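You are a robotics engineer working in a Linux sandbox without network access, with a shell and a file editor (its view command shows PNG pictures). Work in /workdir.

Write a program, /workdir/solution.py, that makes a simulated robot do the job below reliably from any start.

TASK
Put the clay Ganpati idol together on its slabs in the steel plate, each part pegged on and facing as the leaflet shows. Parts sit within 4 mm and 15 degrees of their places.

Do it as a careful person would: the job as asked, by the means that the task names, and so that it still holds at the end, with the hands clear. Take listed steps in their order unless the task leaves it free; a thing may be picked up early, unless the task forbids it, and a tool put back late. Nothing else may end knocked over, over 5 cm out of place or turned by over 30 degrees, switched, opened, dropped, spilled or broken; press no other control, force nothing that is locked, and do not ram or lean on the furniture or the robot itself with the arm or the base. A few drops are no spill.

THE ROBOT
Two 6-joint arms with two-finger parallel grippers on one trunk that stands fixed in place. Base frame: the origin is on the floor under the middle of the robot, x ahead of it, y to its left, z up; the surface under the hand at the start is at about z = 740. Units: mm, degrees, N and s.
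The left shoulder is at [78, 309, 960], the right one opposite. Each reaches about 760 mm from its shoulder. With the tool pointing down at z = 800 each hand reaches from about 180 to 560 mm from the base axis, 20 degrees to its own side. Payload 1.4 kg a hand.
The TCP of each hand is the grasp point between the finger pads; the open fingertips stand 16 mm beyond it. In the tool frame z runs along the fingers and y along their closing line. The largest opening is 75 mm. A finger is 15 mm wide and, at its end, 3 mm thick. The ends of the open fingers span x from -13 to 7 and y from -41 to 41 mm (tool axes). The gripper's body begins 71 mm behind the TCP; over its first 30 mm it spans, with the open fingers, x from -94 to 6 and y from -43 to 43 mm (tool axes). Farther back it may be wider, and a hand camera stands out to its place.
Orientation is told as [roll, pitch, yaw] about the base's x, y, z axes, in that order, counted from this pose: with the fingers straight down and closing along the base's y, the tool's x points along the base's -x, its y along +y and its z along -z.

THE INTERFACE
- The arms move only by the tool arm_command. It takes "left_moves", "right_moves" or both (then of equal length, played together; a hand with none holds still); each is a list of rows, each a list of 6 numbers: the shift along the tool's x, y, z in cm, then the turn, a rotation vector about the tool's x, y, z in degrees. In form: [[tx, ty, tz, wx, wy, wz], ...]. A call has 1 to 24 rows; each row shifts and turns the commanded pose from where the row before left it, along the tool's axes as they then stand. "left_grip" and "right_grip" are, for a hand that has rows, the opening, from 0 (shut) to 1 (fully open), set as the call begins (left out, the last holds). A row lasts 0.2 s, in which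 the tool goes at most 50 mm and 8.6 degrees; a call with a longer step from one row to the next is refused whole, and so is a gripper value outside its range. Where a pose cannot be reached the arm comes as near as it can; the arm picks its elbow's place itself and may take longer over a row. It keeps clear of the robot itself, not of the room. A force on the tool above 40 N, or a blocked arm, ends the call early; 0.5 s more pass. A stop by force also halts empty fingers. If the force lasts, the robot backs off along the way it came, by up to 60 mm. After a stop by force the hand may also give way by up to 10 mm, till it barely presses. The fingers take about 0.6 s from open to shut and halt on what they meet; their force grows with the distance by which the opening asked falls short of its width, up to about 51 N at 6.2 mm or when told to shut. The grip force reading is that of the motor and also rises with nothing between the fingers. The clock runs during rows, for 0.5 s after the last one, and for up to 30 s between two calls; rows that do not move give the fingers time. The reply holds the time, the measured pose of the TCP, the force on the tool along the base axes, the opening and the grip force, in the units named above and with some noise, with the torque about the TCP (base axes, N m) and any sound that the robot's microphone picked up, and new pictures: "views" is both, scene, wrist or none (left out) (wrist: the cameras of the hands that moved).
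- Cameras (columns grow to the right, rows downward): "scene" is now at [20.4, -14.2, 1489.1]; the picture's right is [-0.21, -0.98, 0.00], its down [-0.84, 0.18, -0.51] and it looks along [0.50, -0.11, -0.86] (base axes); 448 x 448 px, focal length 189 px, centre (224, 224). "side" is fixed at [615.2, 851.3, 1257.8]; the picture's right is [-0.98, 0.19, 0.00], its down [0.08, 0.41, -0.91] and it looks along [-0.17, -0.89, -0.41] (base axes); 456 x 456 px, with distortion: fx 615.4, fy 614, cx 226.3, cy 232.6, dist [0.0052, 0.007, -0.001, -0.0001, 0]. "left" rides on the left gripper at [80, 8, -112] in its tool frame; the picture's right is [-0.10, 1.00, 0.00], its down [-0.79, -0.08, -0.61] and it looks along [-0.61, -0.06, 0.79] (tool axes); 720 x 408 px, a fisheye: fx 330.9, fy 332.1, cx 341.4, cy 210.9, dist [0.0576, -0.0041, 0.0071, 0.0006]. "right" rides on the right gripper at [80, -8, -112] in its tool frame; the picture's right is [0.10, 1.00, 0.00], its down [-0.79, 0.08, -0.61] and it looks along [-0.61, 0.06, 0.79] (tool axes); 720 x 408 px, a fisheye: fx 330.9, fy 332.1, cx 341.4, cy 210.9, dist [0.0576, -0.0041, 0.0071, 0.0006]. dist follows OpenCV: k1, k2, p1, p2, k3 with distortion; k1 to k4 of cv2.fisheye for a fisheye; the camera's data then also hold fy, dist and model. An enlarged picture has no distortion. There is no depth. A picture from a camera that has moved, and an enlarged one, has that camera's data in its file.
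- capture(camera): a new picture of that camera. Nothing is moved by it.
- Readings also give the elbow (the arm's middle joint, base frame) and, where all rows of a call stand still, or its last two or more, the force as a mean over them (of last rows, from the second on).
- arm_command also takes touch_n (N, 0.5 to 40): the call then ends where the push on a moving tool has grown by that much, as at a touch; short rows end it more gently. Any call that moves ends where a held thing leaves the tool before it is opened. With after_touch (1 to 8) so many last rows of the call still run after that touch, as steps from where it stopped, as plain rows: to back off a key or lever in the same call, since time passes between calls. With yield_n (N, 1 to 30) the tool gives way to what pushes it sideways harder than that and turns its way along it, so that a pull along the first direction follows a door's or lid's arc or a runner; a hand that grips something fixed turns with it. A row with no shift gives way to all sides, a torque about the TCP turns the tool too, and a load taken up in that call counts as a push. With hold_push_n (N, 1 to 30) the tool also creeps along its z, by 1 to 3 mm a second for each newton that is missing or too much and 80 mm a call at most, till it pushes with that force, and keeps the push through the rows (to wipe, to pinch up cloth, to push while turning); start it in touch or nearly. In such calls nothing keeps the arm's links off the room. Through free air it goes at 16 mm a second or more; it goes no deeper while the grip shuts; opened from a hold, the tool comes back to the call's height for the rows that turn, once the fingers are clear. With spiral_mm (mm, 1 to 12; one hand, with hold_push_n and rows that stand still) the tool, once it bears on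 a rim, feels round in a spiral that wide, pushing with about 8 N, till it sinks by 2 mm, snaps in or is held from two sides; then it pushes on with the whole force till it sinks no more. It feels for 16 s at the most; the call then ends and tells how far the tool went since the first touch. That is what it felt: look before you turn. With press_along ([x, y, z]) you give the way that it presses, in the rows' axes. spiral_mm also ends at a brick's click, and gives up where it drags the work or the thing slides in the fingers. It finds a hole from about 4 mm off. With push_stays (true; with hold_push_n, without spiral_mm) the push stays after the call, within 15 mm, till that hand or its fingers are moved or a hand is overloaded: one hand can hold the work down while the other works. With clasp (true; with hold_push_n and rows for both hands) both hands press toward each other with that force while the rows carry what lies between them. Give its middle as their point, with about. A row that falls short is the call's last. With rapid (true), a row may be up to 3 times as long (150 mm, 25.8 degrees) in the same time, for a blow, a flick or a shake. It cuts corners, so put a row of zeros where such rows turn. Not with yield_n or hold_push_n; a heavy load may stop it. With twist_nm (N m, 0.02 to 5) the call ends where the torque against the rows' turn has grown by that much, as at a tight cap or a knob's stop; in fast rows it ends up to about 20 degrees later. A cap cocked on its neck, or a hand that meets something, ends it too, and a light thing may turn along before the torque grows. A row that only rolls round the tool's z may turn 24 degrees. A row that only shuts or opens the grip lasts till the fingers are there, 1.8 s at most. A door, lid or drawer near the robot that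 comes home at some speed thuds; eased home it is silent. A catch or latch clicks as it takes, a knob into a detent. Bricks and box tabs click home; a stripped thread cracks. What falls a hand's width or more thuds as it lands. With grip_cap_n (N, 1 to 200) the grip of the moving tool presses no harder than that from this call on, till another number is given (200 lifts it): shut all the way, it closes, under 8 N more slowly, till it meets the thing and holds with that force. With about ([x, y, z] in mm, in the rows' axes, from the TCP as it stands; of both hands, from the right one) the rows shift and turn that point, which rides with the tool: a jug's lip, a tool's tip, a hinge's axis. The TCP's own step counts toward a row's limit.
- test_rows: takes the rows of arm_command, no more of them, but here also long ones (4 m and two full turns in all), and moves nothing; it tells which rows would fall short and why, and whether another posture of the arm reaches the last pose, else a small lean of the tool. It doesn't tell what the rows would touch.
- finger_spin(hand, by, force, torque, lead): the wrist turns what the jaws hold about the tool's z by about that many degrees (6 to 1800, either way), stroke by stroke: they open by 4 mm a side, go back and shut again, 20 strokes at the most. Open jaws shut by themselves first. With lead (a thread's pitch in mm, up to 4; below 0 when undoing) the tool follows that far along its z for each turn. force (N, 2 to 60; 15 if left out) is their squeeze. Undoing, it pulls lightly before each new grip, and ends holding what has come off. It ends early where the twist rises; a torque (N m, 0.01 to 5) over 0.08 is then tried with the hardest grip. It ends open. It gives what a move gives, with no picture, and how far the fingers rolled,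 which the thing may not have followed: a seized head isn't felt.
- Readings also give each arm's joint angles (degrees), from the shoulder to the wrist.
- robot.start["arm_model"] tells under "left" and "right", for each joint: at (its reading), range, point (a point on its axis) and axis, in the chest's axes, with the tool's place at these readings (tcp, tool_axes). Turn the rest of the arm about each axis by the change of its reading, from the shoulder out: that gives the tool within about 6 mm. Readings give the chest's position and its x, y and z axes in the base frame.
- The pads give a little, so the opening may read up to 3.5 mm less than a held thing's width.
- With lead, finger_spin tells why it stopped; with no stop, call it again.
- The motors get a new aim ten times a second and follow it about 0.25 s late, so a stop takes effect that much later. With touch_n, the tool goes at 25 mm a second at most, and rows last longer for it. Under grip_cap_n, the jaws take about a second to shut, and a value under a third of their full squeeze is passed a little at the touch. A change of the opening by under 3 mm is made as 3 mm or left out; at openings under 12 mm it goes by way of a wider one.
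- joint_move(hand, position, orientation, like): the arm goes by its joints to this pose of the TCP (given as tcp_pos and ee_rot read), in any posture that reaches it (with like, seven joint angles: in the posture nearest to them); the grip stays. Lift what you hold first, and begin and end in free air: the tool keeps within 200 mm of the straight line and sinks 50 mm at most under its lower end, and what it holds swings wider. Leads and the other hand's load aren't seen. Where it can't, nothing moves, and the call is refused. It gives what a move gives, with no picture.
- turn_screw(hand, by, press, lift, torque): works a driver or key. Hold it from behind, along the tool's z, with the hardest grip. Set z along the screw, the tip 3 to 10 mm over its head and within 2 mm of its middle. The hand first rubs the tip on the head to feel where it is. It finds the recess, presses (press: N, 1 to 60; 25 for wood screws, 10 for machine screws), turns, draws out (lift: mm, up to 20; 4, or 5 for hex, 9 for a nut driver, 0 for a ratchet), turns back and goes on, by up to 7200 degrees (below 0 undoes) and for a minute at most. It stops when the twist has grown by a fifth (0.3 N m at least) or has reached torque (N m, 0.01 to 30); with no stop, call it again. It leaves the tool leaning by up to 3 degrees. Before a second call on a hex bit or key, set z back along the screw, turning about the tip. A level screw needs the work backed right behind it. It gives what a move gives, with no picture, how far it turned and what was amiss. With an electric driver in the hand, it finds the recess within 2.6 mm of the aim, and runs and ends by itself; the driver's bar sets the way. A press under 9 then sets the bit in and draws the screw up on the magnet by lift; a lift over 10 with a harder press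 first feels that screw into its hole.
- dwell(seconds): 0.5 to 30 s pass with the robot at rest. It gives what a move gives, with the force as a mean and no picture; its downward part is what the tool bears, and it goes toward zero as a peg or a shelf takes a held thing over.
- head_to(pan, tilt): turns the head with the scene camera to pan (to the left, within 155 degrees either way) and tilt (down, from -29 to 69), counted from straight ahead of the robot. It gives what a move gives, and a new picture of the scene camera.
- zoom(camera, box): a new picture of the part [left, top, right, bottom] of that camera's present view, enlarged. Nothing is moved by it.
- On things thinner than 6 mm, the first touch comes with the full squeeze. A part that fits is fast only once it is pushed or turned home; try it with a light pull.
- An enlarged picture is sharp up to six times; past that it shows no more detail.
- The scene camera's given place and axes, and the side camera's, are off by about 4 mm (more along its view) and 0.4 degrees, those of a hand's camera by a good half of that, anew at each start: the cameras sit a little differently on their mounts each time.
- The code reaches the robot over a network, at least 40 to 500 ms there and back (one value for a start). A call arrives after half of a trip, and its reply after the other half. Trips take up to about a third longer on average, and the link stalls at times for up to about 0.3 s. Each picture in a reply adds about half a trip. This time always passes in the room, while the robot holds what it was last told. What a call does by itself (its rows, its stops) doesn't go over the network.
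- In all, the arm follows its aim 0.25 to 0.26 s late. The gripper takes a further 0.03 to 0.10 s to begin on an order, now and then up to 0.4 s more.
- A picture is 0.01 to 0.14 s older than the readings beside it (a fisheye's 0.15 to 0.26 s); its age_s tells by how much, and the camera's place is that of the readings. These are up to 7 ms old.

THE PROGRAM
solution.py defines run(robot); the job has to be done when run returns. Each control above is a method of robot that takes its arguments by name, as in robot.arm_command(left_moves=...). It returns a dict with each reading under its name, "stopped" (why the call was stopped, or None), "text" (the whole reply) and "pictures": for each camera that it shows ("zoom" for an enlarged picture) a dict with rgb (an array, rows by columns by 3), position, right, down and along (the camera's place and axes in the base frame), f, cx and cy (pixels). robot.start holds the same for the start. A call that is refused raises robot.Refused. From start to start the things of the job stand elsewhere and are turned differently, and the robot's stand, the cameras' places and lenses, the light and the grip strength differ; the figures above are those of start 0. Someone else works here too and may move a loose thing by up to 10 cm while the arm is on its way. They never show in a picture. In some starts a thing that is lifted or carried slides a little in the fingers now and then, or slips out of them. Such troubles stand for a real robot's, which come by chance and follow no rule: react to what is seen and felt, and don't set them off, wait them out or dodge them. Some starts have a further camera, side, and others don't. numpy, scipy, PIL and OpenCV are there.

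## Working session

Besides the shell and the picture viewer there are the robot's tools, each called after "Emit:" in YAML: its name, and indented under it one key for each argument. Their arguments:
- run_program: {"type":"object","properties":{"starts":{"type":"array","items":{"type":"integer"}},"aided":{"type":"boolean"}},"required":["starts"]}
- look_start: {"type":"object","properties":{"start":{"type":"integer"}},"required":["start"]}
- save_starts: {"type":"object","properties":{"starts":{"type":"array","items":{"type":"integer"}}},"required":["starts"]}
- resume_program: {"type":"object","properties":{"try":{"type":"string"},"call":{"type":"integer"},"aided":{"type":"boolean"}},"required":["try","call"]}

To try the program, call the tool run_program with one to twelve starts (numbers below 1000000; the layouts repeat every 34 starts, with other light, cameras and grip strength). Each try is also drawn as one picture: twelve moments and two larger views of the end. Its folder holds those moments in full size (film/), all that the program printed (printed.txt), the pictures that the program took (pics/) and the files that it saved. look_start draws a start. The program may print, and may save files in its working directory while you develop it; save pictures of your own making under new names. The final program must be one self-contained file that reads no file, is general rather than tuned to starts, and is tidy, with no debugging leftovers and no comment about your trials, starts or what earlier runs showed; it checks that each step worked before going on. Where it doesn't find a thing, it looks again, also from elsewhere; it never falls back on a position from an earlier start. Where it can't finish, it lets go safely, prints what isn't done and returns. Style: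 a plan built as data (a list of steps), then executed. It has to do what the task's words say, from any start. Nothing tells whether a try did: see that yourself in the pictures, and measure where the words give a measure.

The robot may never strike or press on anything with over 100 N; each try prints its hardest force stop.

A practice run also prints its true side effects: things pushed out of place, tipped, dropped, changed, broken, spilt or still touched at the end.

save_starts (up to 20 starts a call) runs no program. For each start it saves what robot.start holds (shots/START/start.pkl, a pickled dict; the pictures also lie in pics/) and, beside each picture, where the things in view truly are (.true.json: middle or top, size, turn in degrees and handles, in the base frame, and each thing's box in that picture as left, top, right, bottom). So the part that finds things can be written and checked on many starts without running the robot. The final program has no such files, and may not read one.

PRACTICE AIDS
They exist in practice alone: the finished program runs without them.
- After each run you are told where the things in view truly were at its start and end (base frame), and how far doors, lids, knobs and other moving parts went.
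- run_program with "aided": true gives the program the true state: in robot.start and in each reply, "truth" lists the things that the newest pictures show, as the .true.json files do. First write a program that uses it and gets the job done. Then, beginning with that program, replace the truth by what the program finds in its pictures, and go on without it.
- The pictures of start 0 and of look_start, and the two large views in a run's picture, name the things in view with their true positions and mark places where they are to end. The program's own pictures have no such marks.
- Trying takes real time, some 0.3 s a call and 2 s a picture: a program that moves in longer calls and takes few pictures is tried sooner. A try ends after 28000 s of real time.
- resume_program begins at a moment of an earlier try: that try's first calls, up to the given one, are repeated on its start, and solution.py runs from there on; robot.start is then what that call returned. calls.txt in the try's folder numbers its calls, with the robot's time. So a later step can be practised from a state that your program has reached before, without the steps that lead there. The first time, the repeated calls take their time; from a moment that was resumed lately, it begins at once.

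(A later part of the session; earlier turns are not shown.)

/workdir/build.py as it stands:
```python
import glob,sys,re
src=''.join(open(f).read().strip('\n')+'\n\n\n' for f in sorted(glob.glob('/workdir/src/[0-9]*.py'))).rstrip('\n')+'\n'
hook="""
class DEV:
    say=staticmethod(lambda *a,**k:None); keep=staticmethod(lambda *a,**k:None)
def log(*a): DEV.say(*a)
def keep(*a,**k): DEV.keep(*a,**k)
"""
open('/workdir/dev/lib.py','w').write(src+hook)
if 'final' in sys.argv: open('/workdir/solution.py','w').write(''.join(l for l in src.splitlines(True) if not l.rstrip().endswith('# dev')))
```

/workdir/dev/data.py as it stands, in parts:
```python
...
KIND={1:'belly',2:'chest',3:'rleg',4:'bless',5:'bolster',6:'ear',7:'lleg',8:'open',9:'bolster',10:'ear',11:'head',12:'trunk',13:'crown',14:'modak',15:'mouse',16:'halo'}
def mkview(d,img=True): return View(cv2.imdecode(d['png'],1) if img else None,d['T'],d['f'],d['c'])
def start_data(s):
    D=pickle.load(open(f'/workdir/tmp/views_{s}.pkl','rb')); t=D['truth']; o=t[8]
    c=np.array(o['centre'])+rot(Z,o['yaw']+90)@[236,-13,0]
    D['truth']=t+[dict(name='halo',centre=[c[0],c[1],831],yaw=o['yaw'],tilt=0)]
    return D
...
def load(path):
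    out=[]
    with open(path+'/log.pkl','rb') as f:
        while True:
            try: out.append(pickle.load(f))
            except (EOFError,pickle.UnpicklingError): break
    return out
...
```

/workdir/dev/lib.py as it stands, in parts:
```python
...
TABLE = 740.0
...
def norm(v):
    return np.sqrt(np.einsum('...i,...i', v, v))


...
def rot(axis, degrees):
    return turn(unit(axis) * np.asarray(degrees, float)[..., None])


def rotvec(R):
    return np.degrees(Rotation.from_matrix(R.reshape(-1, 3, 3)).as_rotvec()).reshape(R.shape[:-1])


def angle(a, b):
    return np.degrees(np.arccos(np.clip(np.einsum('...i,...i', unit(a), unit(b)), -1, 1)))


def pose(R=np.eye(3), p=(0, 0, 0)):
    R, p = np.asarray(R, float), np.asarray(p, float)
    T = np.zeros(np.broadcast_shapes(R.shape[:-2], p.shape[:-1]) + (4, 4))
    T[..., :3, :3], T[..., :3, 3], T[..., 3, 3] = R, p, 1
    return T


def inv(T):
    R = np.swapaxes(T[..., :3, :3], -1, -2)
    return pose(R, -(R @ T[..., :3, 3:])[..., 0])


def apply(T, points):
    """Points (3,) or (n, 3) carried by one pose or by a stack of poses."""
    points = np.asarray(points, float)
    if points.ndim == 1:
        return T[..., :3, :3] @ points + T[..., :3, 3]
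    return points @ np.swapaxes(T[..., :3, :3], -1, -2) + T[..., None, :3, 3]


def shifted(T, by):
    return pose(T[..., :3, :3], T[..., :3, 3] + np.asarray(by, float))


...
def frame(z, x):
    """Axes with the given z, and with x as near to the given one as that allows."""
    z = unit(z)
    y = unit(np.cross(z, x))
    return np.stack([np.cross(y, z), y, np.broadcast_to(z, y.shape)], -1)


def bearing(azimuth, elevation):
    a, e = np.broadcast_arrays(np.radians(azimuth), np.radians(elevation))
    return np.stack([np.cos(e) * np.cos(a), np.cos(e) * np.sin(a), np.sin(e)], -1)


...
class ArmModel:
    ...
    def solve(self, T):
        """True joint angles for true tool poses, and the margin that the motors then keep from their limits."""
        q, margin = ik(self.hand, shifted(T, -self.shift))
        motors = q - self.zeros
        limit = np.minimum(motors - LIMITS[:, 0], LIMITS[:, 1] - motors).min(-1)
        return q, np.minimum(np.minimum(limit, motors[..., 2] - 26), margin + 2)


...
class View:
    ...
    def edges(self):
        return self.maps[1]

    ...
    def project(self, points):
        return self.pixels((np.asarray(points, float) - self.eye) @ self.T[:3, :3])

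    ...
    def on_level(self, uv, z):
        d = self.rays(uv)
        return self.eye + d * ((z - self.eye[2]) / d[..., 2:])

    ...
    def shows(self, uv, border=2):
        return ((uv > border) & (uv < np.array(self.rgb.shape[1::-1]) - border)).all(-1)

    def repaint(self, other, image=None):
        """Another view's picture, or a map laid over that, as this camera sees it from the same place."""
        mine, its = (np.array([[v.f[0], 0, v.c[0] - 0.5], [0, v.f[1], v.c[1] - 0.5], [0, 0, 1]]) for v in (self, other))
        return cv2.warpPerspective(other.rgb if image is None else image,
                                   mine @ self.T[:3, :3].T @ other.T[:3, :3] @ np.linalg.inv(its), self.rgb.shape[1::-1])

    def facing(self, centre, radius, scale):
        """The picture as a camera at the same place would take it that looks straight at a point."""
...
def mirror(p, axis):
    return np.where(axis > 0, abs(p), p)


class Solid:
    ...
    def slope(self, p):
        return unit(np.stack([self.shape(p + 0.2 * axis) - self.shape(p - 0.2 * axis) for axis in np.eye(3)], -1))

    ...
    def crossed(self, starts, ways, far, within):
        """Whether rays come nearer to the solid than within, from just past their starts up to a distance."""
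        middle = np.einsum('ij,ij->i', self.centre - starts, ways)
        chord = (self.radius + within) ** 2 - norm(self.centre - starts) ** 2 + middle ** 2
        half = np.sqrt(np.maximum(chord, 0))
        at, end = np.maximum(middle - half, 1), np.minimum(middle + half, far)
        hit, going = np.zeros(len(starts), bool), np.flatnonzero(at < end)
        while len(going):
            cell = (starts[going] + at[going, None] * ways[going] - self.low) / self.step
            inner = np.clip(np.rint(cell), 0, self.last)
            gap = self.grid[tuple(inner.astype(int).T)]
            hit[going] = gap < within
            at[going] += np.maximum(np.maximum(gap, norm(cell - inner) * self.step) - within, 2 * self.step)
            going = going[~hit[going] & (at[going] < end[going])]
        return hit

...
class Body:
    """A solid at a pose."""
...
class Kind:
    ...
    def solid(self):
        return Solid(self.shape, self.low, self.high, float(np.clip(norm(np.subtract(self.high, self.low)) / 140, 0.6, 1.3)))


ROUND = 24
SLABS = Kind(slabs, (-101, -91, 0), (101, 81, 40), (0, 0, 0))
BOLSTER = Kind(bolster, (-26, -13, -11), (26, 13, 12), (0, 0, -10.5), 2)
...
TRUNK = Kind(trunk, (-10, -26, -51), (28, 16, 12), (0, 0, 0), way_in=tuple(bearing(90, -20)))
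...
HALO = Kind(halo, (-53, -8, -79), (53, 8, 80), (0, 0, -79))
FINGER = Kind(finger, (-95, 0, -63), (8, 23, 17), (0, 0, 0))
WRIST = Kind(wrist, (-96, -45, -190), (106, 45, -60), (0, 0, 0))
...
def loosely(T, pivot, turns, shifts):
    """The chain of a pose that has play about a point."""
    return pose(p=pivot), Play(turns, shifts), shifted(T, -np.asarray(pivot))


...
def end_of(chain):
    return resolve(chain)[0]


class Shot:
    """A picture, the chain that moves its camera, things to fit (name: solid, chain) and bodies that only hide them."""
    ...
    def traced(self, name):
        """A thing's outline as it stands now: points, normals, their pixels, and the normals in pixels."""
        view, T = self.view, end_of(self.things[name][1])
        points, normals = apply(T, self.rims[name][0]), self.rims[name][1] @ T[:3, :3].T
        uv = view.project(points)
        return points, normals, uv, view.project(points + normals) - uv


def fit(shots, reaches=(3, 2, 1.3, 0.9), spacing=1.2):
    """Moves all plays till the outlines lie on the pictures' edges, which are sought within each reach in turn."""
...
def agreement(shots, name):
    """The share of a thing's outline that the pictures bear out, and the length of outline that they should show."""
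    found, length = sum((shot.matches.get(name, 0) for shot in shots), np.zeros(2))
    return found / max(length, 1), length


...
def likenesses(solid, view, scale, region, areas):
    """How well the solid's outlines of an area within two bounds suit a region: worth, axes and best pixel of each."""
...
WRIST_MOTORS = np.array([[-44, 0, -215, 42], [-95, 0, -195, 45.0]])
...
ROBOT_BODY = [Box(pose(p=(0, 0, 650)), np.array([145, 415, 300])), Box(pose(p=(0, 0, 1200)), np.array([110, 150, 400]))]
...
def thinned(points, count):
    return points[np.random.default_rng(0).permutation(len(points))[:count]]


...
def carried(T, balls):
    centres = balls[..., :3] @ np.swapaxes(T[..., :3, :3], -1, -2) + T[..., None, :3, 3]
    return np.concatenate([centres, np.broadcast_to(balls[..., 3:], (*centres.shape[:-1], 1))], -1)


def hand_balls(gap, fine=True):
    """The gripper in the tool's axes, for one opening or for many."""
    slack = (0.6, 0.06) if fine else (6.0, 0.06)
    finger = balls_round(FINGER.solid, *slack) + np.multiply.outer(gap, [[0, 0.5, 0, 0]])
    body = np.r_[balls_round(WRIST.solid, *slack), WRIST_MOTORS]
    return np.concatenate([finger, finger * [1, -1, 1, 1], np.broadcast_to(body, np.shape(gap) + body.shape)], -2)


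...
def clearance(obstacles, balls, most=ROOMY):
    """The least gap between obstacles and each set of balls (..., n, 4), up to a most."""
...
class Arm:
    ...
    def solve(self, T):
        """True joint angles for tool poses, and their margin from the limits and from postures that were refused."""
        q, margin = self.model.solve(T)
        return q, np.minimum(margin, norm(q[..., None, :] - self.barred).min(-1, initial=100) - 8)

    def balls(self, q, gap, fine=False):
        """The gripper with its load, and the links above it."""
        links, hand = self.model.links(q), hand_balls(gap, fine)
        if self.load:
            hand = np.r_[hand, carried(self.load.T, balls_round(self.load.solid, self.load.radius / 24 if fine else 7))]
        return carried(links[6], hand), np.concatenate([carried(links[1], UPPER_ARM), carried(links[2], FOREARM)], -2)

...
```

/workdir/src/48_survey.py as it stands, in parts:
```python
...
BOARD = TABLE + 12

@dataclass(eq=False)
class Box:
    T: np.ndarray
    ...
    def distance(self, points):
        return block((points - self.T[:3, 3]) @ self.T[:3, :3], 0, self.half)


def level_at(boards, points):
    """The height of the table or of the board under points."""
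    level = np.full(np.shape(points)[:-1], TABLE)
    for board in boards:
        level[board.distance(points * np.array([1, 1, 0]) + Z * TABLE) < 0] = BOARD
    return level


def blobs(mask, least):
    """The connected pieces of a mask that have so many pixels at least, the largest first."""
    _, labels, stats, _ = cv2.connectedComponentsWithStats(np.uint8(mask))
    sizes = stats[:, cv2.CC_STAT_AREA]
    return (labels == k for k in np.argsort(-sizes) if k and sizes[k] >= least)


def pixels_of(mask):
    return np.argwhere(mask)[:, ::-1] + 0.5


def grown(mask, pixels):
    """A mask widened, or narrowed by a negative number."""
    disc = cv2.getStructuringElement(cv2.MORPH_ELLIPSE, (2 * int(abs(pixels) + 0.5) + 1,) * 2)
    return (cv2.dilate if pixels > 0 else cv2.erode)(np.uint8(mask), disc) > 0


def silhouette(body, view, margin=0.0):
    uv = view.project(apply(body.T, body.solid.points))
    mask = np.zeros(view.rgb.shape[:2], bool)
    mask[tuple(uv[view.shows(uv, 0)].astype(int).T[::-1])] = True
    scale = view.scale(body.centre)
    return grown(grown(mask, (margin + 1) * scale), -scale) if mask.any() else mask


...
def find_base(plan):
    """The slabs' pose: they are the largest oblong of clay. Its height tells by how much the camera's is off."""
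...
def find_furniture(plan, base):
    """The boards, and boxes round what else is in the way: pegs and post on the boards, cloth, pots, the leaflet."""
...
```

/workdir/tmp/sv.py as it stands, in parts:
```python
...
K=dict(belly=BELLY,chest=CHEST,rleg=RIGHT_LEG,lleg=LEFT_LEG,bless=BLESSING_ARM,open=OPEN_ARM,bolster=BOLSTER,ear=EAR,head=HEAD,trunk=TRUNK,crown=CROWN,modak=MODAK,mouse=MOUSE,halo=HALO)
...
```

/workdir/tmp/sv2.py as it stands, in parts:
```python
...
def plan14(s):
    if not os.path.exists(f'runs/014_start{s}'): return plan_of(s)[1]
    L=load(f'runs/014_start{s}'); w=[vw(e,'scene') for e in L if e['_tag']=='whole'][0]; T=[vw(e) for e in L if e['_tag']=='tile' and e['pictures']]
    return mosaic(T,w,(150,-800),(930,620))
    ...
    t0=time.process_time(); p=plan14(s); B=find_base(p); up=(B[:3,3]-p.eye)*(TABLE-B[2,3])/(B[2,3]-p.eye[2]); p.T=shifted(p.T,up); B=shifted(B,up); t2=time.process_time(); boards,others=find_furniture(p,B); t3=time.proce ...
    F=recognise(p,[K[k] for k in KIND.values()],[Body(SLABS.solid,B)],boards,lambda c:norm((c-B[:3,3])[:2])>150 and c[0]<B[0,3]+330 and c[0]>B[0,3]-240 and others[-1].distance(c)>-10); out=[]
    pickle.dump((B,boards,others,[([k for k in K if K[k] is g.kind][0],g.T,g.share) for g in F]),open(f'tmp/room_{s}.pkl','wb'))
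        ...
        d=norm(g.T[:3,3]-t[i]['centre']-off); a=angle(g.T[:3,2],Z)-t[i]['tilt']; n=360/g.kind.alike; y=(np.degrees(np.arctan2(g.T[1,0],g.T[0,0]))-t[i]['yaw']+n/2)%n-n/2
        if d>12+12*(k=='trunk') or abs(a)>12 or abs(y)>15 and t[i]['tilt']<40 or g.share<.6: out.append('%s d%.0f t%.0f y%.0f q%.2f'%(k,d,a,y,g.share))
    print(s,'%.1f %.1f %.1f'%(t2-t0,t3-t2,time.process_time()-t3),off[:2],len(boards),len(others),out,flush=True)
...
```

```bash
cd /workdir; python - <<'E'
p='src/48_survey.py'; s=open(p).read()
a=s.index("@dataclass(eq=False)\nclass Guess")
open(p,'w').write(s[:a])
open('src/49_recognise.py','w').write('''
# ======================================================================== telling the loose parts and how they lie

class Piece(Body):
    """A part at a pose. share is how much of its outline the pictures bore out; sure tells that close ones did."""

    def __init__(self, kind, T, share=0.0, worth=0.0):
        super().__init__(kind.solid, T)
        self.kind, self.share, self.worth, self.sure = kind, share, worth, False


def set_down(kind, T, boards, way=-Z):
    """The pose moved along a way until the part rests on the table or a board."""
    points, way = apply(T, kind.solid.points[::7]), way / -way[2]
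    drop = points[:, 2].min() - TABLE - 6
    for _ in range(2):
        drop = (points[:, 2] - level_at(boards, points + drop * way)).min()
    return shifted(T, drop * way)


def stood_up(R):
    return rot(np.cross(R[:, 2], Z), angle(R[:, 2], Z)) @ R


def unexplained(view, known):
    """The map of clay without what known bodies cover."""
    clay = view.clay.copy()
    for body in known:
        clay[silhouette(body, view, 1.5)] = 0
    return clay


def suggestions(view, region, kinds, boards, whole):
    """Pieces whose outline suits a region of a picture that faces it, or a part of it; the likeliest first."""
    pieces = []
    for kind in kinds:
        level = BOARD - 6 + (-kind.low[2] if kind is HALO else 0.5 * kind.solid.radius)
        scale = view.scale(view.on_level(view.c, level))
        areas = region.sum() / scale ** 2 * np.array((0.7, 1.45) if whole else (0.15, 3))
        worth, axes, uv = likenesses(kind.solid, view, scale, region, areas)
        tilts = angle(axes[:, :, 2], Z)
        for pool, count in ((tilts < 17, 2), (tilts >= 17, 4)):
            for _ in range(count if kind.alike < ROUND else count // 2):
                if pool.any():
                    k = np.flatnonzero(pool)[worth[pool].argmax()]
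                    R, centre = stood_up(axes[k]) if tilts[k] < 17 else axes[k], view.on_level(uv[k], level)
                    T = set_down(kind, pose(R, centre - R @ kind.solid.centre), boards, centre - view.eye)
                    pieces.append(Piece(kind, T, worth=worth[k] * (1.15 if tilts[k] < 17 else 1)))
                    like = angle(axes[:, :, 2], R[:, 2]) < 30
                    pool &= ~(like & ((angle(axes[:, :, 0], R[:, 0]) < 30) | (kind.alike == ROUND)))
    return sorted(pieces, key=lambda piece: -piece.worth)[:14 if whole else 24]


def tested(pieces, views, known):
    """The pieces fitted to pictures from one side or more, the one that explains them best first."""
    gains = [unexplained(view, known) - 2 * (1 - view.clay) * view.rgb.any(2) for view in views]
    results = []
    for piece in pieces:
        upright, alone = piece.T[2, 2] > 0.999, len(views) == 1
        chain = loosely(piece.T, piece.centre, (1.5, 1.5, 15) if upright else 15, (6, 6, 1.5 if alone else 3))
        shots = [Shot(view, () if alone else loosely(view.T, piece.centre, 0, 0.8), {piece: (piece.solid, chain)}, known)
                 for view in views]
        fit(shots, np.maximum(piece.radius / np.array([9, 13, 20, 40]), [2.5, 2, 1.3, 1]), max(1.2, piece.radius / 28))
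        share, length = agreement(shots, piece)
        result = Piece(piece.kind, end_of(chain), share, (2 * share - 1) * length)
        for shot, gain in zip(shots, gains):
            result.worth += gain[silhouette(result, shot.view)].sum() / shot.view.scale(result.centre) ** 2 / 12
        result.worth -= len(views) * (piece.kind is not TRUNK) * min(angle(result.T[:3, 2], Z) / 3, 14)
        results.append(result)
    return sorted(results, key=lambda piece: -piece.worth)


def recognise(view, wanted, known, boards, possible):
    """Finds loose parts of the wanted kinds in a picture, apart from known bodies, where possible(piece) holds."""
    wanted, known, found = list(wanted), list(known), []
    for whole, least in ((True, 0.72), (False, 0.6), (False, 0.45)):
        options = []
        for blob in blobs(grown(grown(unexplained(view, known) > 0.5, -2), 2), 60) if wanted else ():
            uv = pixels_of(blob)
            centre = view.on_level((uv.min(0) + uv.max(0)) / 2, BOARD + 10)
            size = norm(uv.max(0) - uv.min(0)) / 2 / view.scale(centre)
            if 7 < size < 240 and possible(centre):
                close = view.facing(centre, size + 25, 1.6)
                region = close.repaint(view, np.uint8(blob)) > 0
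                likely = tested(suggestions(close, region, dict.fromkeys(wanted), boards, whole), [close], known)
                options.append([piece for piece in likely if piece.worth > 0.75 * likely[0].worth or not whole])
        while options := [rest for option in options if (rest := [piece for piece in option if piece.kind in wanted])]:
            best = options.pop(int(np.argmax([option[0].share for option in options])))[0]
            if best.share > least and best.worth > 0:
                wanted.remove(best.kind)
                known.append(best)
                found.append(best)
    return found


def identify(piece, views, known, boards):
    """The piece as close pictures from several sides show it, whichever way it was thought to lie."""
    centre = piece.centre
    views = [view.facing(centre, 1.15 * piece.radius + 22, np.clip(90 / piece.radius, 1.4, 2.6)) for view in views]
    pieces = [piece]
    for view in views:
        near = np.zeros(view.clay.shape, np.uint8)
        cv2.circle(near, np.int32(view.c), int((piece.radius + 10) * view.scale(centre)), 1, -1)
        region = (unexplained(view, known) > 0.5) & (near > 0)
        if region.sum() > 100:
            pieces += suggestions(view, region, [piece.kind], boards, False)
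    best = tested(pieces, views, known)[0]
    pieces = [best, Piece(best.kind, best.T @ pose(rot(Z, 180)))]
    if best.T[2, 2] > 0.9 or best.kind is BOLSTER:
        level = frame(Z, best.T[:3, 0])
        pieces += [Piece(best.kind, pose(R, best.centre - R @ best.solid.centre)) for R in (level, level @ rot(Z, 180))]
    return tested(pieces, views, known)[0]
''')
E
python build.py; cat > tmp/id.py <<'E'
from sv2 import *
tot=0
for s in map(int,sys.argv[1:]):
    D=start_data(s); P=pickle.load(open(f'tmp/poses_{s}.pkl','rb')); p=plan14(s); B=find_base(p); boards,others=find_furniture(p,B); out=[]; t0=time.process_time(); qs=[]
    F=recognise(p,[K[k] for k in KIND.values()],[Body(SLABS.solid,B)],boards,lambda c:norm((c-B[:3,3])[:2])>150 and B[0,3]-240<c[0]<B[0,3]+330 and others[-1].distance(c)>-10); t1=time.process_time()
    pickle.dump((B,boards,others),open(f'tmp/room_{s}.pkl','wb'))
    for i,k in KIND.items():
        g=min([g for g in F if g.kind is K[k]],key=lambda g:norm(g.T[:3,3]-P[i][:3,3]),default=None)
        if g is None or norm(g.centre-apply(P[i],g.solid.centre))>25: out.append(k+' MISSING'); continue
        V=[mkview(d) for d in D['views'] if d['h']!='scene' and isinstance(d['tag'],tuple) and d['tag'][-1]==i][:2]
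        if len(V)<2: continue
        r=identify(g,V,[f for f in F if f is not g],boards); d=norm(r.T[:3,3]-P[i][:3,3]); qs.append(r.share)
        a=min(norm(rotvec(P[i][:3,:3].T@r.T[:3,:3]@rot(Z,360/g.kind.alike*n))) for n in range(g.kind.alike)) if g.kind.alike<ROUND else angle(P[i][:3,2],r.T[:3,2])
        if d>3.5 or a>6 or r.share<.7: out.append('%s d%.0f a%.0f q%.2f t%.0f/%.0f'%(k,d,a,r.share,angle(r.T[:3,2],Z),angle(P[i][:3,2],Z)))
    print(s,'%.0f %.0f'%(t1-t0,time.process_time()-t1),len(qs),'%.2f'%np.median(qs),out,flush=True)
E
python - <<'E'
import sys; sys.path.insert(0,'/workdir/dev')
from data import *
D=start_data(0); print([(d['h'],d.get('tag')) for d in D['views']][30:40], D['views'][-1].keys())
E
(OMP_NUM_THREADS=1 python tmp/id.py 0 1 3 4 5 6 > tmp/o1.txt 2>&1 &  OMP_NUM_THREADS=1 python tmp/id.py 7 10 14 15 17 19 > tmp/o2.txt 2>&1; wait); cat tmp/o1.txt tmp/o2.txt
```

```text
[('right', None), ('right', None), ('right', None), ('right', None), ('right', None), ('right', None), ('right', None), ('right', None), ('right', None), ('right', None)] dict_keys(['start', 'h', 'idx', 'png', 'T', 'f', 'c', 'truth', 'tool'])
Traceback (most recent call last):
  File "/workdir/tmp/id.py", line 10, in <module>
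    V=[mkview(d) for d in D['views'] if d['h']!='scene' and isinstance(d['tag'],tuple) and d['tag'][-1]==i][:2]
                                                                       ~^^^^^^^
KeyError: 'tag'
Traceback (most recent call last):
  File "/workdir/tmp/id.py", line 10, in <module>
    V=[mkview(d) for d in D['views'] if d['h']!='scene' and isinstance(d['tag'],tuple) and d['tag'][-1]==i][:2]
                                                                       ~^^^^^^^
KeyError: 'tag'
```

```bash
cd /workdir; sed -i "s/isinstance(d\['tag'\],tuple) and d\['tag'\]\[-1\]==i/d['idx']==i/" tmp/id.py; (OMP_NUM_THREADS=1 python tmp/id.py 0 1 3 4 5 6 > tmp/o1.txt 2>&1 &  OMP_NUM_THREADS=1 python tmp/id.py 7 10 14 15 17 19 > tmp/o2.txt 2>&1; wait); cat tmp/o1.txt tmp/o2.txt
```

```text
0 13 7 13 0.98 ['ear MISSING']
1 6 7 13 0.96 ['chest d0 a0 q0.47 t0/0']
3 8 7 13 0.96 ['chest d4 a0 q0.91 t0/0', 'lleg d4 a0 q0.88 t0/0']
4 8 7 14 0.95 ['belly d17 a151 q1.00 t151/0', 'trunk MISSING']
5 5 8 15 0.93 ['bolster d2 a6 q0.99 t22/22', 'trunk MISSING', 'halo d1 a180 q0.72 t1/0']
6 6 8 16 0.96 ['head d3 a91 q0.62 t0/1', 'halo d1 a180 q0.96 t1/1']
7 13 7 14 0.95 ['mouse d1 a27 q0.71 t20/24', 'halo d1 a180 q0.88 t1/1']
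10 6 7 14 0.96 ['modak MISSING', 'halo d0 a179 q0.91 t2/1']
14 6 7 14 0.97 ['bless d4 a1 q0.88 t1/1', 'head d6 a61 q0.50 t27/28']
15 6 6 12 0.92 ['rleg MISSING', 'lleg MISSING', 'modak d3 a0 q0.66 t0/0']
17 5 8 15 0.97 []
19 4 8 14 0.96 []
```

```bash
cd /workdir; python - <<'E'
p='src/49_recognise.py'; s=open(p).read()
a=s.index("    best = tested(pieces, views, known)[0]\n    pieces = [best")
s=s[:a]+'''    best = tested(pieces, views, known)[0]
    count = 1 if piece.kind.alike > 1 else 2 if best.share > 0.87 else 10
    axes = [R @ rot(Z, 360 * k / count) for R in (best.T[:3, :3], frame(Z, best.T[:3, 0])) for k in range(count)]
    pieces = [Piece(best.kind, pose(R, best.centre - R @ best.solid.centre)) for R in axes]
    return front_kept(tested(pieces, views, known)[0], piece.T[:3, 1])


def front_kept(piece, back):
    """The halo has the same outline from both sides; of the two poses this gives that whose back points a given way."""
    if piece.kind is HALO and piece.T[:3, 1] @ back < 0:
        piece.T = piece.T @ pose(rot(Z, 180))
    return piece
'''
s=s.replace("                known.append(best)\n","                known.append(front_kept(best, X - Z / 4))\n")
open(p,'w').write(s)
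E
cat > src/54_grasps.py <<'E'

# ======================================================================== ways to hold a part

STAND_OFF = 50.0
SPARE = 14.0
BULK = np.array([[-80, 30, -74, 16], [-80, -30, -74, 16], [-8, 30, -74, 16], [-8, -30, -74, 16], [88, 0, -122, 24],
                 *WRIST_MOTORS])


def pinches(kind):
    """Pairs of opposite spots on a part's skin: their middle, line, distance, and a cost for how poorly they hold."""
    solid = kind.solid
    points, normals = np.split(thinned(np.c_[solid.points, solid.normals], 3000), 2, 1)
    depths = np.arange(2, 62, 0.4)
    widths = depths[(solid.distance(points[:, None] - normals[:, None] * depths[:, None]) > 0).argmax(1)]
    backs = points - normals * widths[:, None]
    skew, middles = angle(solid.slope(backs), -normals), (points + backs) / 2
    ring = 2.2 * bearing(np.arange(0, 360, 45), 0) @ np.swapaxes(frame(normals, [1, 0.3, 0.2]), 1, 2)
    sharp = np.array([solid.distance(spots[:, None] + ring).max(1) for spots in (points, backs)])
    weight = solid.low + np.argwhere(solid.grid < 0).mean(0) * solid.step
    askew = np.cross(normals, kind.way_in)
    lever = abs(np.einsum('ij,ij->i', kind.hole - middles, askew))
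    costs = ((skew / 9) ** 2 + (norm(np.cross(weight - middles, normals)) / (6 + solid.radius / 3)) ** 2
             + (lever / 14) ** 2 + 2 * sharp.max(0) ** 2)
    costs[(skew > 16) | (widths < 4) | (sharp.min(0) > 0.7)] = np.inf
    turns, chosen = rot(Z, np.arange(kind.alike) * 360 / kind.alike), []
    while np.isfinite(costs.min()) and len(chosen) < 45:
        chosen.append(k := costs.argmin())
        yield middles[k], normals[k], widths[k], costs[k]
        for R in turns:
            costs[(norm(middles - R @ middles[k]) < 2 + solid.radius / 8) & (abs(normals @ R @ normals[k]) > 0.96)] = np.inf


@functools.cache
def grasps_of(kind):
    """Poses of a part in the tool's axes in which the fingers can take it, with the width and the cost of each."""
    depth, swing, flip = (a.ravel() for a in np.meshgrid([1, 7.5, 12.5], np.arange(0, 360, 15), [0, 180]))
    in_tool = pose(rot(Z, flip) @ rot(Y, swing), X + np.outer(depth, Z))
    skin, found = thinned(kind.solid.points, 2500), []
    for middle, line, width, cost in pinches(kind):
        side = frame(line, Z if abs(line[2]) < 0.9 else X)
        to_pinch = inv(pose(side[:, [1, 2, 0]], middle))
        points = apply(to_pinch, skin)
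        fits = WRIST.solid.distance(apply(in_tool, points[:150])).min(1) > 9
        points = apply(in_tool, points[abs(points[:, 1]) > width / 2 - 1][:300])
        for spare, least in ((3, 0.7), (SPARE, 3)):
            fits &= FINGER.solid.distance(mirror(points, Y) - Y * (width + spare) / 2).min(1, initial=9) > least
        found += [(G @ to_pinch, width, cost + (d / 10) ** 3) for G, d in zip(in_tool[fits], depth[fits])]
    return tuple(map(np.array, zip(*found)))


def alike_poses(kind, T):
    return T @ pose(rot(Z, np.arange(kind.alike) * 360 / kind.alike))


def opening_for(width):
    return np.minimum(width + SPARE, 75)


def backed(tools, distance):
    return tools @ pose(p=-np.multiply.outer(distance, Z))


class Visits:
    """What it costs an arm to take or leave a part at each of some poses by each of some grasps.

    The empty hand comes and goes along its fingers, the loaded one by lift. Costs are first told by reach and posture
    alone; check() adds what the nearness of obstacles costs."""

    def __init__(self, arm, poses, grasps, widths, lift, obstacles):
        self.arm, self.widths, self.lift, self.obstacles = arm, widths, lift, obstacles
        self.tools = poses[:, None] @ inv(grasps)
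        self.cost, self.checked = np.full(self.tools.shape[:2], np.inf), np.zeros(self.tools.shape[:2], bool)
        for tools, cost in zip(self.tools, self.cost):
            bulk = carried(tools, BULK)
            high = np.flatnonzero((bulk[..., 2] - bulk[..., 3]).min(1) > TABLE + 8)
            tools = tools[high]
            margin = arm.solve(np.array([tools, shifted(tools, lift), backed(tools, STAND_OFF)]))[1].min(0)
            cost[high] = np.where(margin > 3, 5 / np.maximum(margin, 3) + (angle(tools[:, :3, 2], -Z) / 60) ** 2
                                  + 3 * tools[:, 2, 1] ** 2, np.inf)

    def check(self, places, grasps):
        places, grasps = np.broadcast_arrays(places, grasps)
        new = ~self.checked[places, grasps] & np.isfinite(self.cost[places, grasps])
        self.checked[places, grasps] = True
        places, grasps = places[new], grasps[new]
        for spare, back, lift in ((1, 0, 0), (0, 0, 0), (1, 18, 0), (0, 0, 0.4), (1, STAND_OFF, 0), (0, 0, 1)):
            tools = shifted(backed(self.tools[places, grasps], back), lift * self.lift)
            hand = carried(tools, hand_balls(opening_for(self.widths[grasps]) if spare else self.widths[grasps]))
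            gaps = clearance(self.obstacles + ROBOT_BODY, hand, 10)
            if back == lift == 0 and spare:
                links = self.arm.balls(self.arm.solve(tools)[0], 0)[1]
                gaps = np.minimum(gaps, clearance(self.obstacles, links, 20) / 2)
            self.cost[places, grasps] += np.where(gaps > 2.2, (10 / np.maximum(gaps, 2.2) - 1) / 4, np.inf)
            places, grasps = places[gaps > 2.2], grasps[gaps > 2.2]

    def best(self, grasp):
        """The tool's pose for a grasp, at the part's pose that suits it best."""
        return self.tools[self.cost[:, grasp].argmin(), grasp]


def cheapest(costs, visits, count, rounds=30):
    """The grasps that cost least for all visits together, each at its best pose; and their costs."""
    for _ in range(rounds):
        total = costs + sum(visit.cost.min(0) for visit in visits)
        order = np.argsort(total)[:np.isfinite(total).sum()]
        known = np.all([visit.checked[visit.cost[:, order].argmin(0), order] for visit in visits], 0)
        if known[:count].all():
            break
        for visit in visits:
            visit.check(visit.cost[:, order[~known][:40]].argmin(0), order[~known][:40])
    return order[known][:count], total[order[known][:count]]
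E
python build.py; (OMP_NUM_THREADS=1 python tmp/id.py 4 6 7 14 > tmp/o1.txt 2>&1 & python - <<'E'
import sys; sys.path.insert(0,'/workdir/tmp')
from sv import *
for k,kind in K.items():
    kind.solid; t=time.process_time(); P=list(pinches(kind)); G,w,c=grasps_of(kind); print(k,len(P),len(G),'%.1fs'%(time.process_time()-t),' | '.join('%s %s %.0f %.1f'%(np.int32(m.round()),np.round(l,1),w,c) for m,l,w,c in P[:3]))
E
wait); cat tmp/o1.txt
```

```text
belly 7 586 1.2s [ 0  0 -8] [0. 1. 0.] 56 0.0 | [ 0  0 -9] [-0.5  0.8 -0.3] 56 0.0 | [ 1 -3 -7] [0. 0. 1.] 43 0.1
chest 45 1668 0.5s [-2  2 -6] [ 0.  0. -1.] 30 0.0 | [ 0 -1 -9] [0. 1. 0.] 44 0.1 | [ 4 -2 -6] [0. 0. 1.] 30 0.1
rleg 45 1249 0.6s [-15  -5  -5] [ 0.  0. -1.] 24 0.2 | [-10   7  -5] [ 0. -0. -1.] 24 0.4 | [-17 -13  -5] [ 0. -0.  1.] 24 0.4
lleg 45 1041 0.6s [15 -5 -5] [-0.  0. -1.] 24 0.2 | [11  8 -5] [ 0.  0. -1.] 24 0.4 | [ 19 -12  -5] [ 0.  0. -1.] 24 0.5
bless 45 1385 0.6s [ 1 15 -4] [ 0.  -1.   0.3] 20 0.3 | [ -1   1 -15] [ 0.  -0.1  1. ] 18 0.3 | [ -1 -28   5] [0. 1. 0.] 5 0.4
open 45 1737 0.6s [ 1 23 -3] [ 0.  -0.9  0.3] 20 0.3 | [ 2 23 -4] [ 0.3  0.9 -0.3] 20 0.5 | [  3   5 -15] [-0.1 -0.1  1. ] 18 0.5
bolster 24 1781 0.3s [1 0 0] [ 0.  0. -1.] 21 0.2 | [-8  0  0] [0.1 0.  1. ] 22 0.5 | [-3  0 -1] [0.1 0.9 0.5] 24 0.7
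ear 45 1884 0.5s [-5  0 -1] [ 0. -1.  0.] 5 0.5 | [-4  0 -7] [0. 1. 0.] 5 0.6 | [-14   0  -5] [-0.7  0.7  0. ] 14 0.6
head 45 2248 0.4s [ 1  4 -6] [0. 0. 1.] 42 0.0 | [ 0  2 -8] [ 1. -0. -0.] 45 0.0 | [ 0  7 -8] [ 0. -1.  0.] 38 0.1
trunk 45 1389 0.6s [ 0  2 -1] [0.  0.3 0.9] 5 0.2 | [  0 -10  -5] [ 0.  -1.   0.3] 18 0.7 | [ 0  9 -3] [ 0.  -0.3 -0.9] 5 0.8
crown 6 298 0.2s [  0   0 -16] [-0.9 -0.4 -0. ] 44 0.3 | [ 0  0 -1] [ 0.7  0.7 -0. ] 27 0.8 | [  0   0 -10] [ 0.9 -0.4 -0.1] 36 1.5
modak 4 576 0.1s [ 0  0 -4] [ 0.7  0.7 -0. ] 19 0.2 | [ 1  1 -2] [ 0.4  0.6 -0.7] 20 1.1 | [0 0 0] [-0. -0.  1.] 22 1.3
mouse 22 511 0.3s [ 5  1 -2] [ 0.  1. -0.] 18 0.1 | [ 5  1 -1] [0. 0. 1.] 18 0.2 | [-1  1 -1] [ 0.  0. -1.] 17 0.3
halo 45 3201 0.6s [-1  0  3] [ 0. -1.  0.] 10 0.1 | [ 1  0 16] [0. 1. 0.] 10 0.2 | [ -3   0 -10] [ 0. -1.  0.] 10 0.3
4 15 7 14 0.95 ['belly d17 a151 q1.00 t151/0', 'trunk MISSING']
6 6 8 16 0.96 []
7 6 8 14 0.95 ['mouse d1 a27 q0.71 t20/24']
14 6 8 14 0.97 ['bless d4 a1 q0.88 t1/1']
```

```bash
cd /workdir; cat > tmp/id2.py <<'E'
from sv2 import *
ims=[]
for s,i in ((4,1),(7,15),(5,16),(14,4)):
    D=start_data(s); P=pickle.load(open(f'tmp/poses_{s}.pkl','rb')); B,boards,others=pickle.load(open(f'tmp/room_{s}.pkl','rb'))[:3]; k=K[KIND[i]]
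    V=[mkview(d) for d in D['views'] if d['h']!='scene' and d['idx']==i][:2]; g=Piece(k,P[i]); known=[Piece(K[KIND[j]],P[j]) for j in KIND if j!=i]
    r=identify(g,V,known,boards); V=[v.facing(g.centre,1.15*g.radius+22,np.clip(90/g.radius,1.4,2.6)) for v in V]; t=tested([g],V,known)[0]; print(r.worth,r.share,t.worth,t.share)
    for v in V:
        im=v.rgb.copy()
        for b,col in ((r,(255,0,0)),(t,(0,255,0))):
            for q in v.project(b.rim(v.eye)[0]).astype(int): cv2.circle(im,q,1,col,-1)
        ims.append(cv2.resize(im,(300,300)))
cv2.imwrite('tmp/a.png',np.concatenate([np.concatenate(ims[0::2],1),np.concatenate(ims[1::2],1)])[...,::-1])
E
python tmp/id2.py && echo ok
```

```text
852.1250325941486 0.9993221712906807 829.8836766320208 0.9970021374804314
167.4803290712732 0.7124905533466531 159.6272164433417 0.6916108899234754
817.2786848661957 0.704981862524432 796.4040248439393 0.6993424610892065
535.9356351691694 0.8847454885997396 546.7523939961625 0.8882232132072644
ok
```

View /workdir/tmp/a.png

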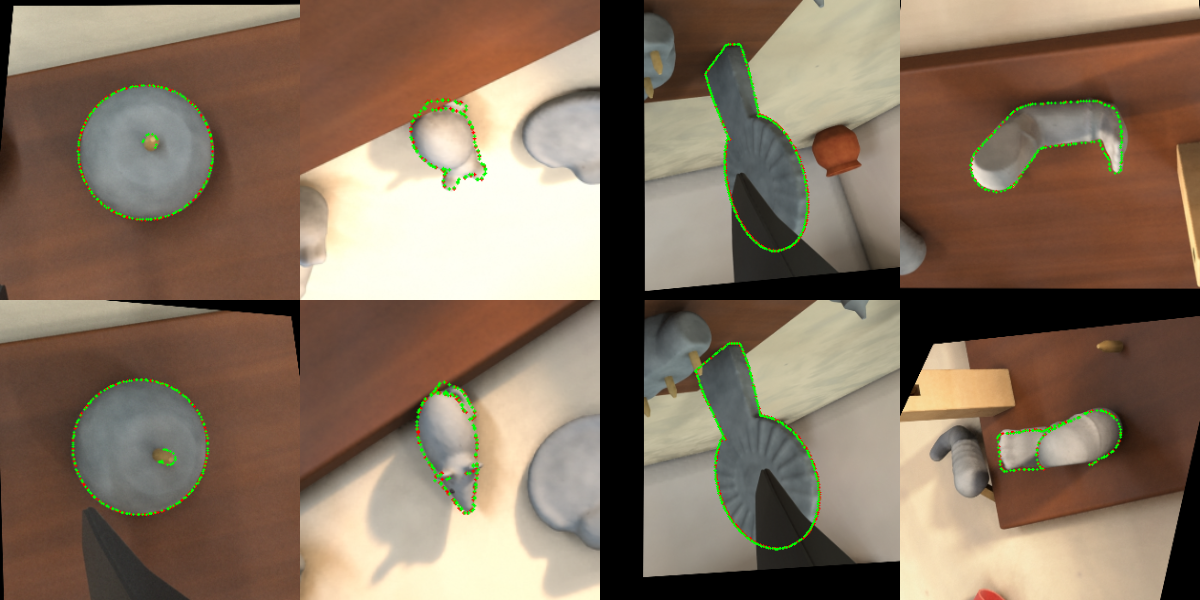

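```bash
cd /workdir; python - <<'E'
p='src/49_recognise.py'; s=open(p).read()
s=s.replace('''        result = Piece(piece.kind, end_of(chain), share, (2 * share - 1) * length)
        for shot, gain in zip(shots, gains):
            result.worth += gain[silhouette(result, shot.view)].sum() / shot.view.scale(result.centre) ** 2 / 12
''','''        result = Piece(piece.kind, end_of(chain), share, (share - 1) * length)
        for shot, gain in zip(shots, gains):
            scale = shot.view.scale(result.centre)
            result.worth += gain[silhouette(result, shot.view)].sum() / scale ** 2 / 12
            if piece in shot.rims:
                outline = grown(marked(shot.view, shot.traced(piece)[2]), max(1.1, piece.radius / 28) * scale)
                result.worth += norm(shot.view.edges[outline]).sum() / scale / 2
                log(norm(shot.view.edges[outline]).sum() / scale / 2, shot.matches[piece], scale)  # dev
''')
open(p,'w').write(s)
p='src/48_survey.py'; s=open(p).read()
s=s.replace('''def silhouette(body, view, margin=0.0):
    uv = view.project(apply(body.T, body.solid.points))
    mask = np.zeros(view.rgb.shape[:2], bool)
    mask[tuple(uv[view.shows(uv, 0)].astype(int).T[::-1])] = True
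    scale = view.scale(body.centre)
''','''def marked(view, uv):
    mask = np.zeros(view.rgb.shape[:2], bool)
    mask[tuple(uv[view.shows(uv, 0)].astype(int).T[::-1])] = True
    return mask


def silhouette(body, view, margin=0.0):
    mask, scale = marked(view, view.project(apply(body.T, body.solid.points))), view.scale(body.centre)
''')
open(p,'w').write(s)
p='src/54_grasps.py'; s=open(p).read()
a=s.index("    turns, chosen = rot(Z"); b=s.index("@functools.cache\ndef grasps_of")
s=s[:a]+'''    while np.isfinite(costs.min()):
        k = costs.argmin()
        yield middles[k], normals[k], widths[k], costs[k]
        for R in rot(Z, np.arange(kind.alike) * 360 / kind.alike):
            near = norm(middles - R @ middles[k]) < 2 + solid.radius / (4 if abs(normals[k, 2]) > 0.8 else 9)
            costs[near & (abs(normals @ R @ normals[k]) > 0.95)] = np.inf


'''+s[b:]
s=s.replace("    for middle, line, width, cost in pinches(kind):\n","    for middle, line, width, cost in pinches(kind):\n        if len(found) > 3500 or cost > 7:\n            break\n")
open(p,'w').write(s)
E
python build.py; sed -i "s/; t=tested(\[g\],V,known)\[0\];/; DEV.say=print; t=tested([g],V,known)[0]; DEV.say=lambda *a:0;/" tmp/id2.py; python tmp/id2.py
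```

```text
282.703757125946 [220.8 221. ] 2.6025385866932718
294.75773217105257 [230.7 231.8] 2.607137710563874
985.9268904055112 0.9992890593924937 955.8437162564751 0.9970021374804314
109.34983295861356 [ 85.7 133.2] 2.6033018622629105
147.03574683555232 [124.3 170.4] 2.596482382922466
214.58043365164716 0.7124905533466531 206.0397300567404 0.6916108899234754
446.9643429478464 [310.2 488.4] 1.3972717276047013
544.1154877807164 [393.6 518. ] 1.3987842209669588
1076.397033976164 0.6887946332653143 1083.6019865548094 0.6993424610892065
290.4584292339751 [237.2 269.8] 2.4626202801061874
191.95633060181993 [177.9 197.5] 2.4819098330838925
612.4099247232582 0.8842122038635943 614.0263117106748 0.8882232132072644
```

```bash
cd /workdir; sed -i "s/t=tested(\[g\],V,known)\[0\];/t=tested([g],V,known)[0]; r2=tested([r],V,known)[0]; print('tilt',angle(r.T[:3,2],Z),r2.worth,r.T[:3,3]-t.T[:3,3]);/; s/((4,1),(7,15),(5,16),(14,4))/((4,1),)/" tmp/id2.py; python tmp/id2.py
```

```text
282.703757125946 [220.8 221. ] 2.6025385866932718
294.75773217105257 [230.7 231.8] 2.607137710563874
289.268154339682 [230.6 230.6] 2.446042695140573
295.24641567613793 [223.2 223.4] 2.45465085838925
tilt 151.2815295613592 986.4890347196276 [ -0.5   4.  -16.1]
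985.9268904055112 0.9992890593924937 955.8437162564751 0.9970021374804314
```

```bash
cd /workdir; python - <<'E'
p='src/49_recognise.py'; s=open(p).read()
s=s.replace('''        for shot, gain in zip(shots, gains):
            scale = shot.view.scale(result.centre)
''','''        for shot, gain in zip(shots, gains):
            scale = shot.picture.scale(pieces[0].centre)
''').replace("                log(norm(shot.view.edges[outline]).sum() / scale / 2, shot.matches[piece], scale)  # dev\n","")
open(p,'w').write(s)
E
python build.py; (OMP_NUM_THREADS=1 python tmp/id.py 0 1 3 4 5 6 > tmp/o1.txt 2>&1 &  OMP_NUM_THREADS=1 python tmp/id.py 7 10 14 15 17 19 > tmp/o2.txt 2>&1; wait); cat tmp/o1.txt tmp/o2.txt; sed -i "s/; DEV.say=print//; s/lambda c:norm((c-B\[:3,3\])\[:2\])>150 and c\[0\]<B\[0,3\]+330 and c\[0\]>B\[0,3\]-240 and others\[-1\].distance(c)>-10/lambda c:norm((c-B[:3,3])[:2])>150 and B[0,3]-240<c[0]<B[0,3]+330 and others[-1].distance(c)>-10/; s/d>12+12\*(k=='trunk')/d>18+24*(k=='trunk')/" tmp/sv2.py; python tmp/sv2.py 2 8 9 11 12 16
```

```text
0 11 6 13 0.98 ['ear MISSING']
1 5 6 13 0.96 ['chest d0 a0 q0.47 t0/0']
3 8 6 13 0.96 ['chest d4 a0 q0.91 t0/0', 'lleg d4 a0 q0.88 t0/0']
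4 6 6 14 0.95 ['trunk MISSING']
5 4 7 15 0.93 ['bolster d2 a7 q0.99 t21/22', 'trunk MISSING']
6 6 7 16 0.96 []
7 11 7 14 0.95 ['mouse d1 a27 q0.71 t20/24']
10 5 6 14 0.96 ['modak MISSING']
14 5 6 14 0.97 ['bless d4 a1 q0.88 t1/1']
15 4 6 14 0.94 ['modak d3 a0 q0.66 t0/0']
17 4 6 15 0.97 []
19 4 6 14 0.95 []
2 4.2 0.3 13.2 [-2.5 10. ] 2 3 ['ear d3 t91 y25 q0.88', 'head MISSING']
8 2.5 0.3 5.9 [15.  -0.3] 2 4 ['ear d7 t100 y-22 q0.89']
9 2.7 0.3 6.8 [-0.3 -1.5] 2 4 ['ear d8 t84 y-34 q0.96', 'head d3 t86 y177 q0.68']
11 2.8 0.3 6.3 [8.6 3.2] 2 5 ['ear d4 t78 y53 q0.97']
12 2.9 0.3 5.8 [-5.3  4.9] 2 5 []
16 3.0 0.3 8.4 [ 2.7 -2.8] 2 6 ['ear d4 t107 y-27 q0.96', 'modak MISSING']
```

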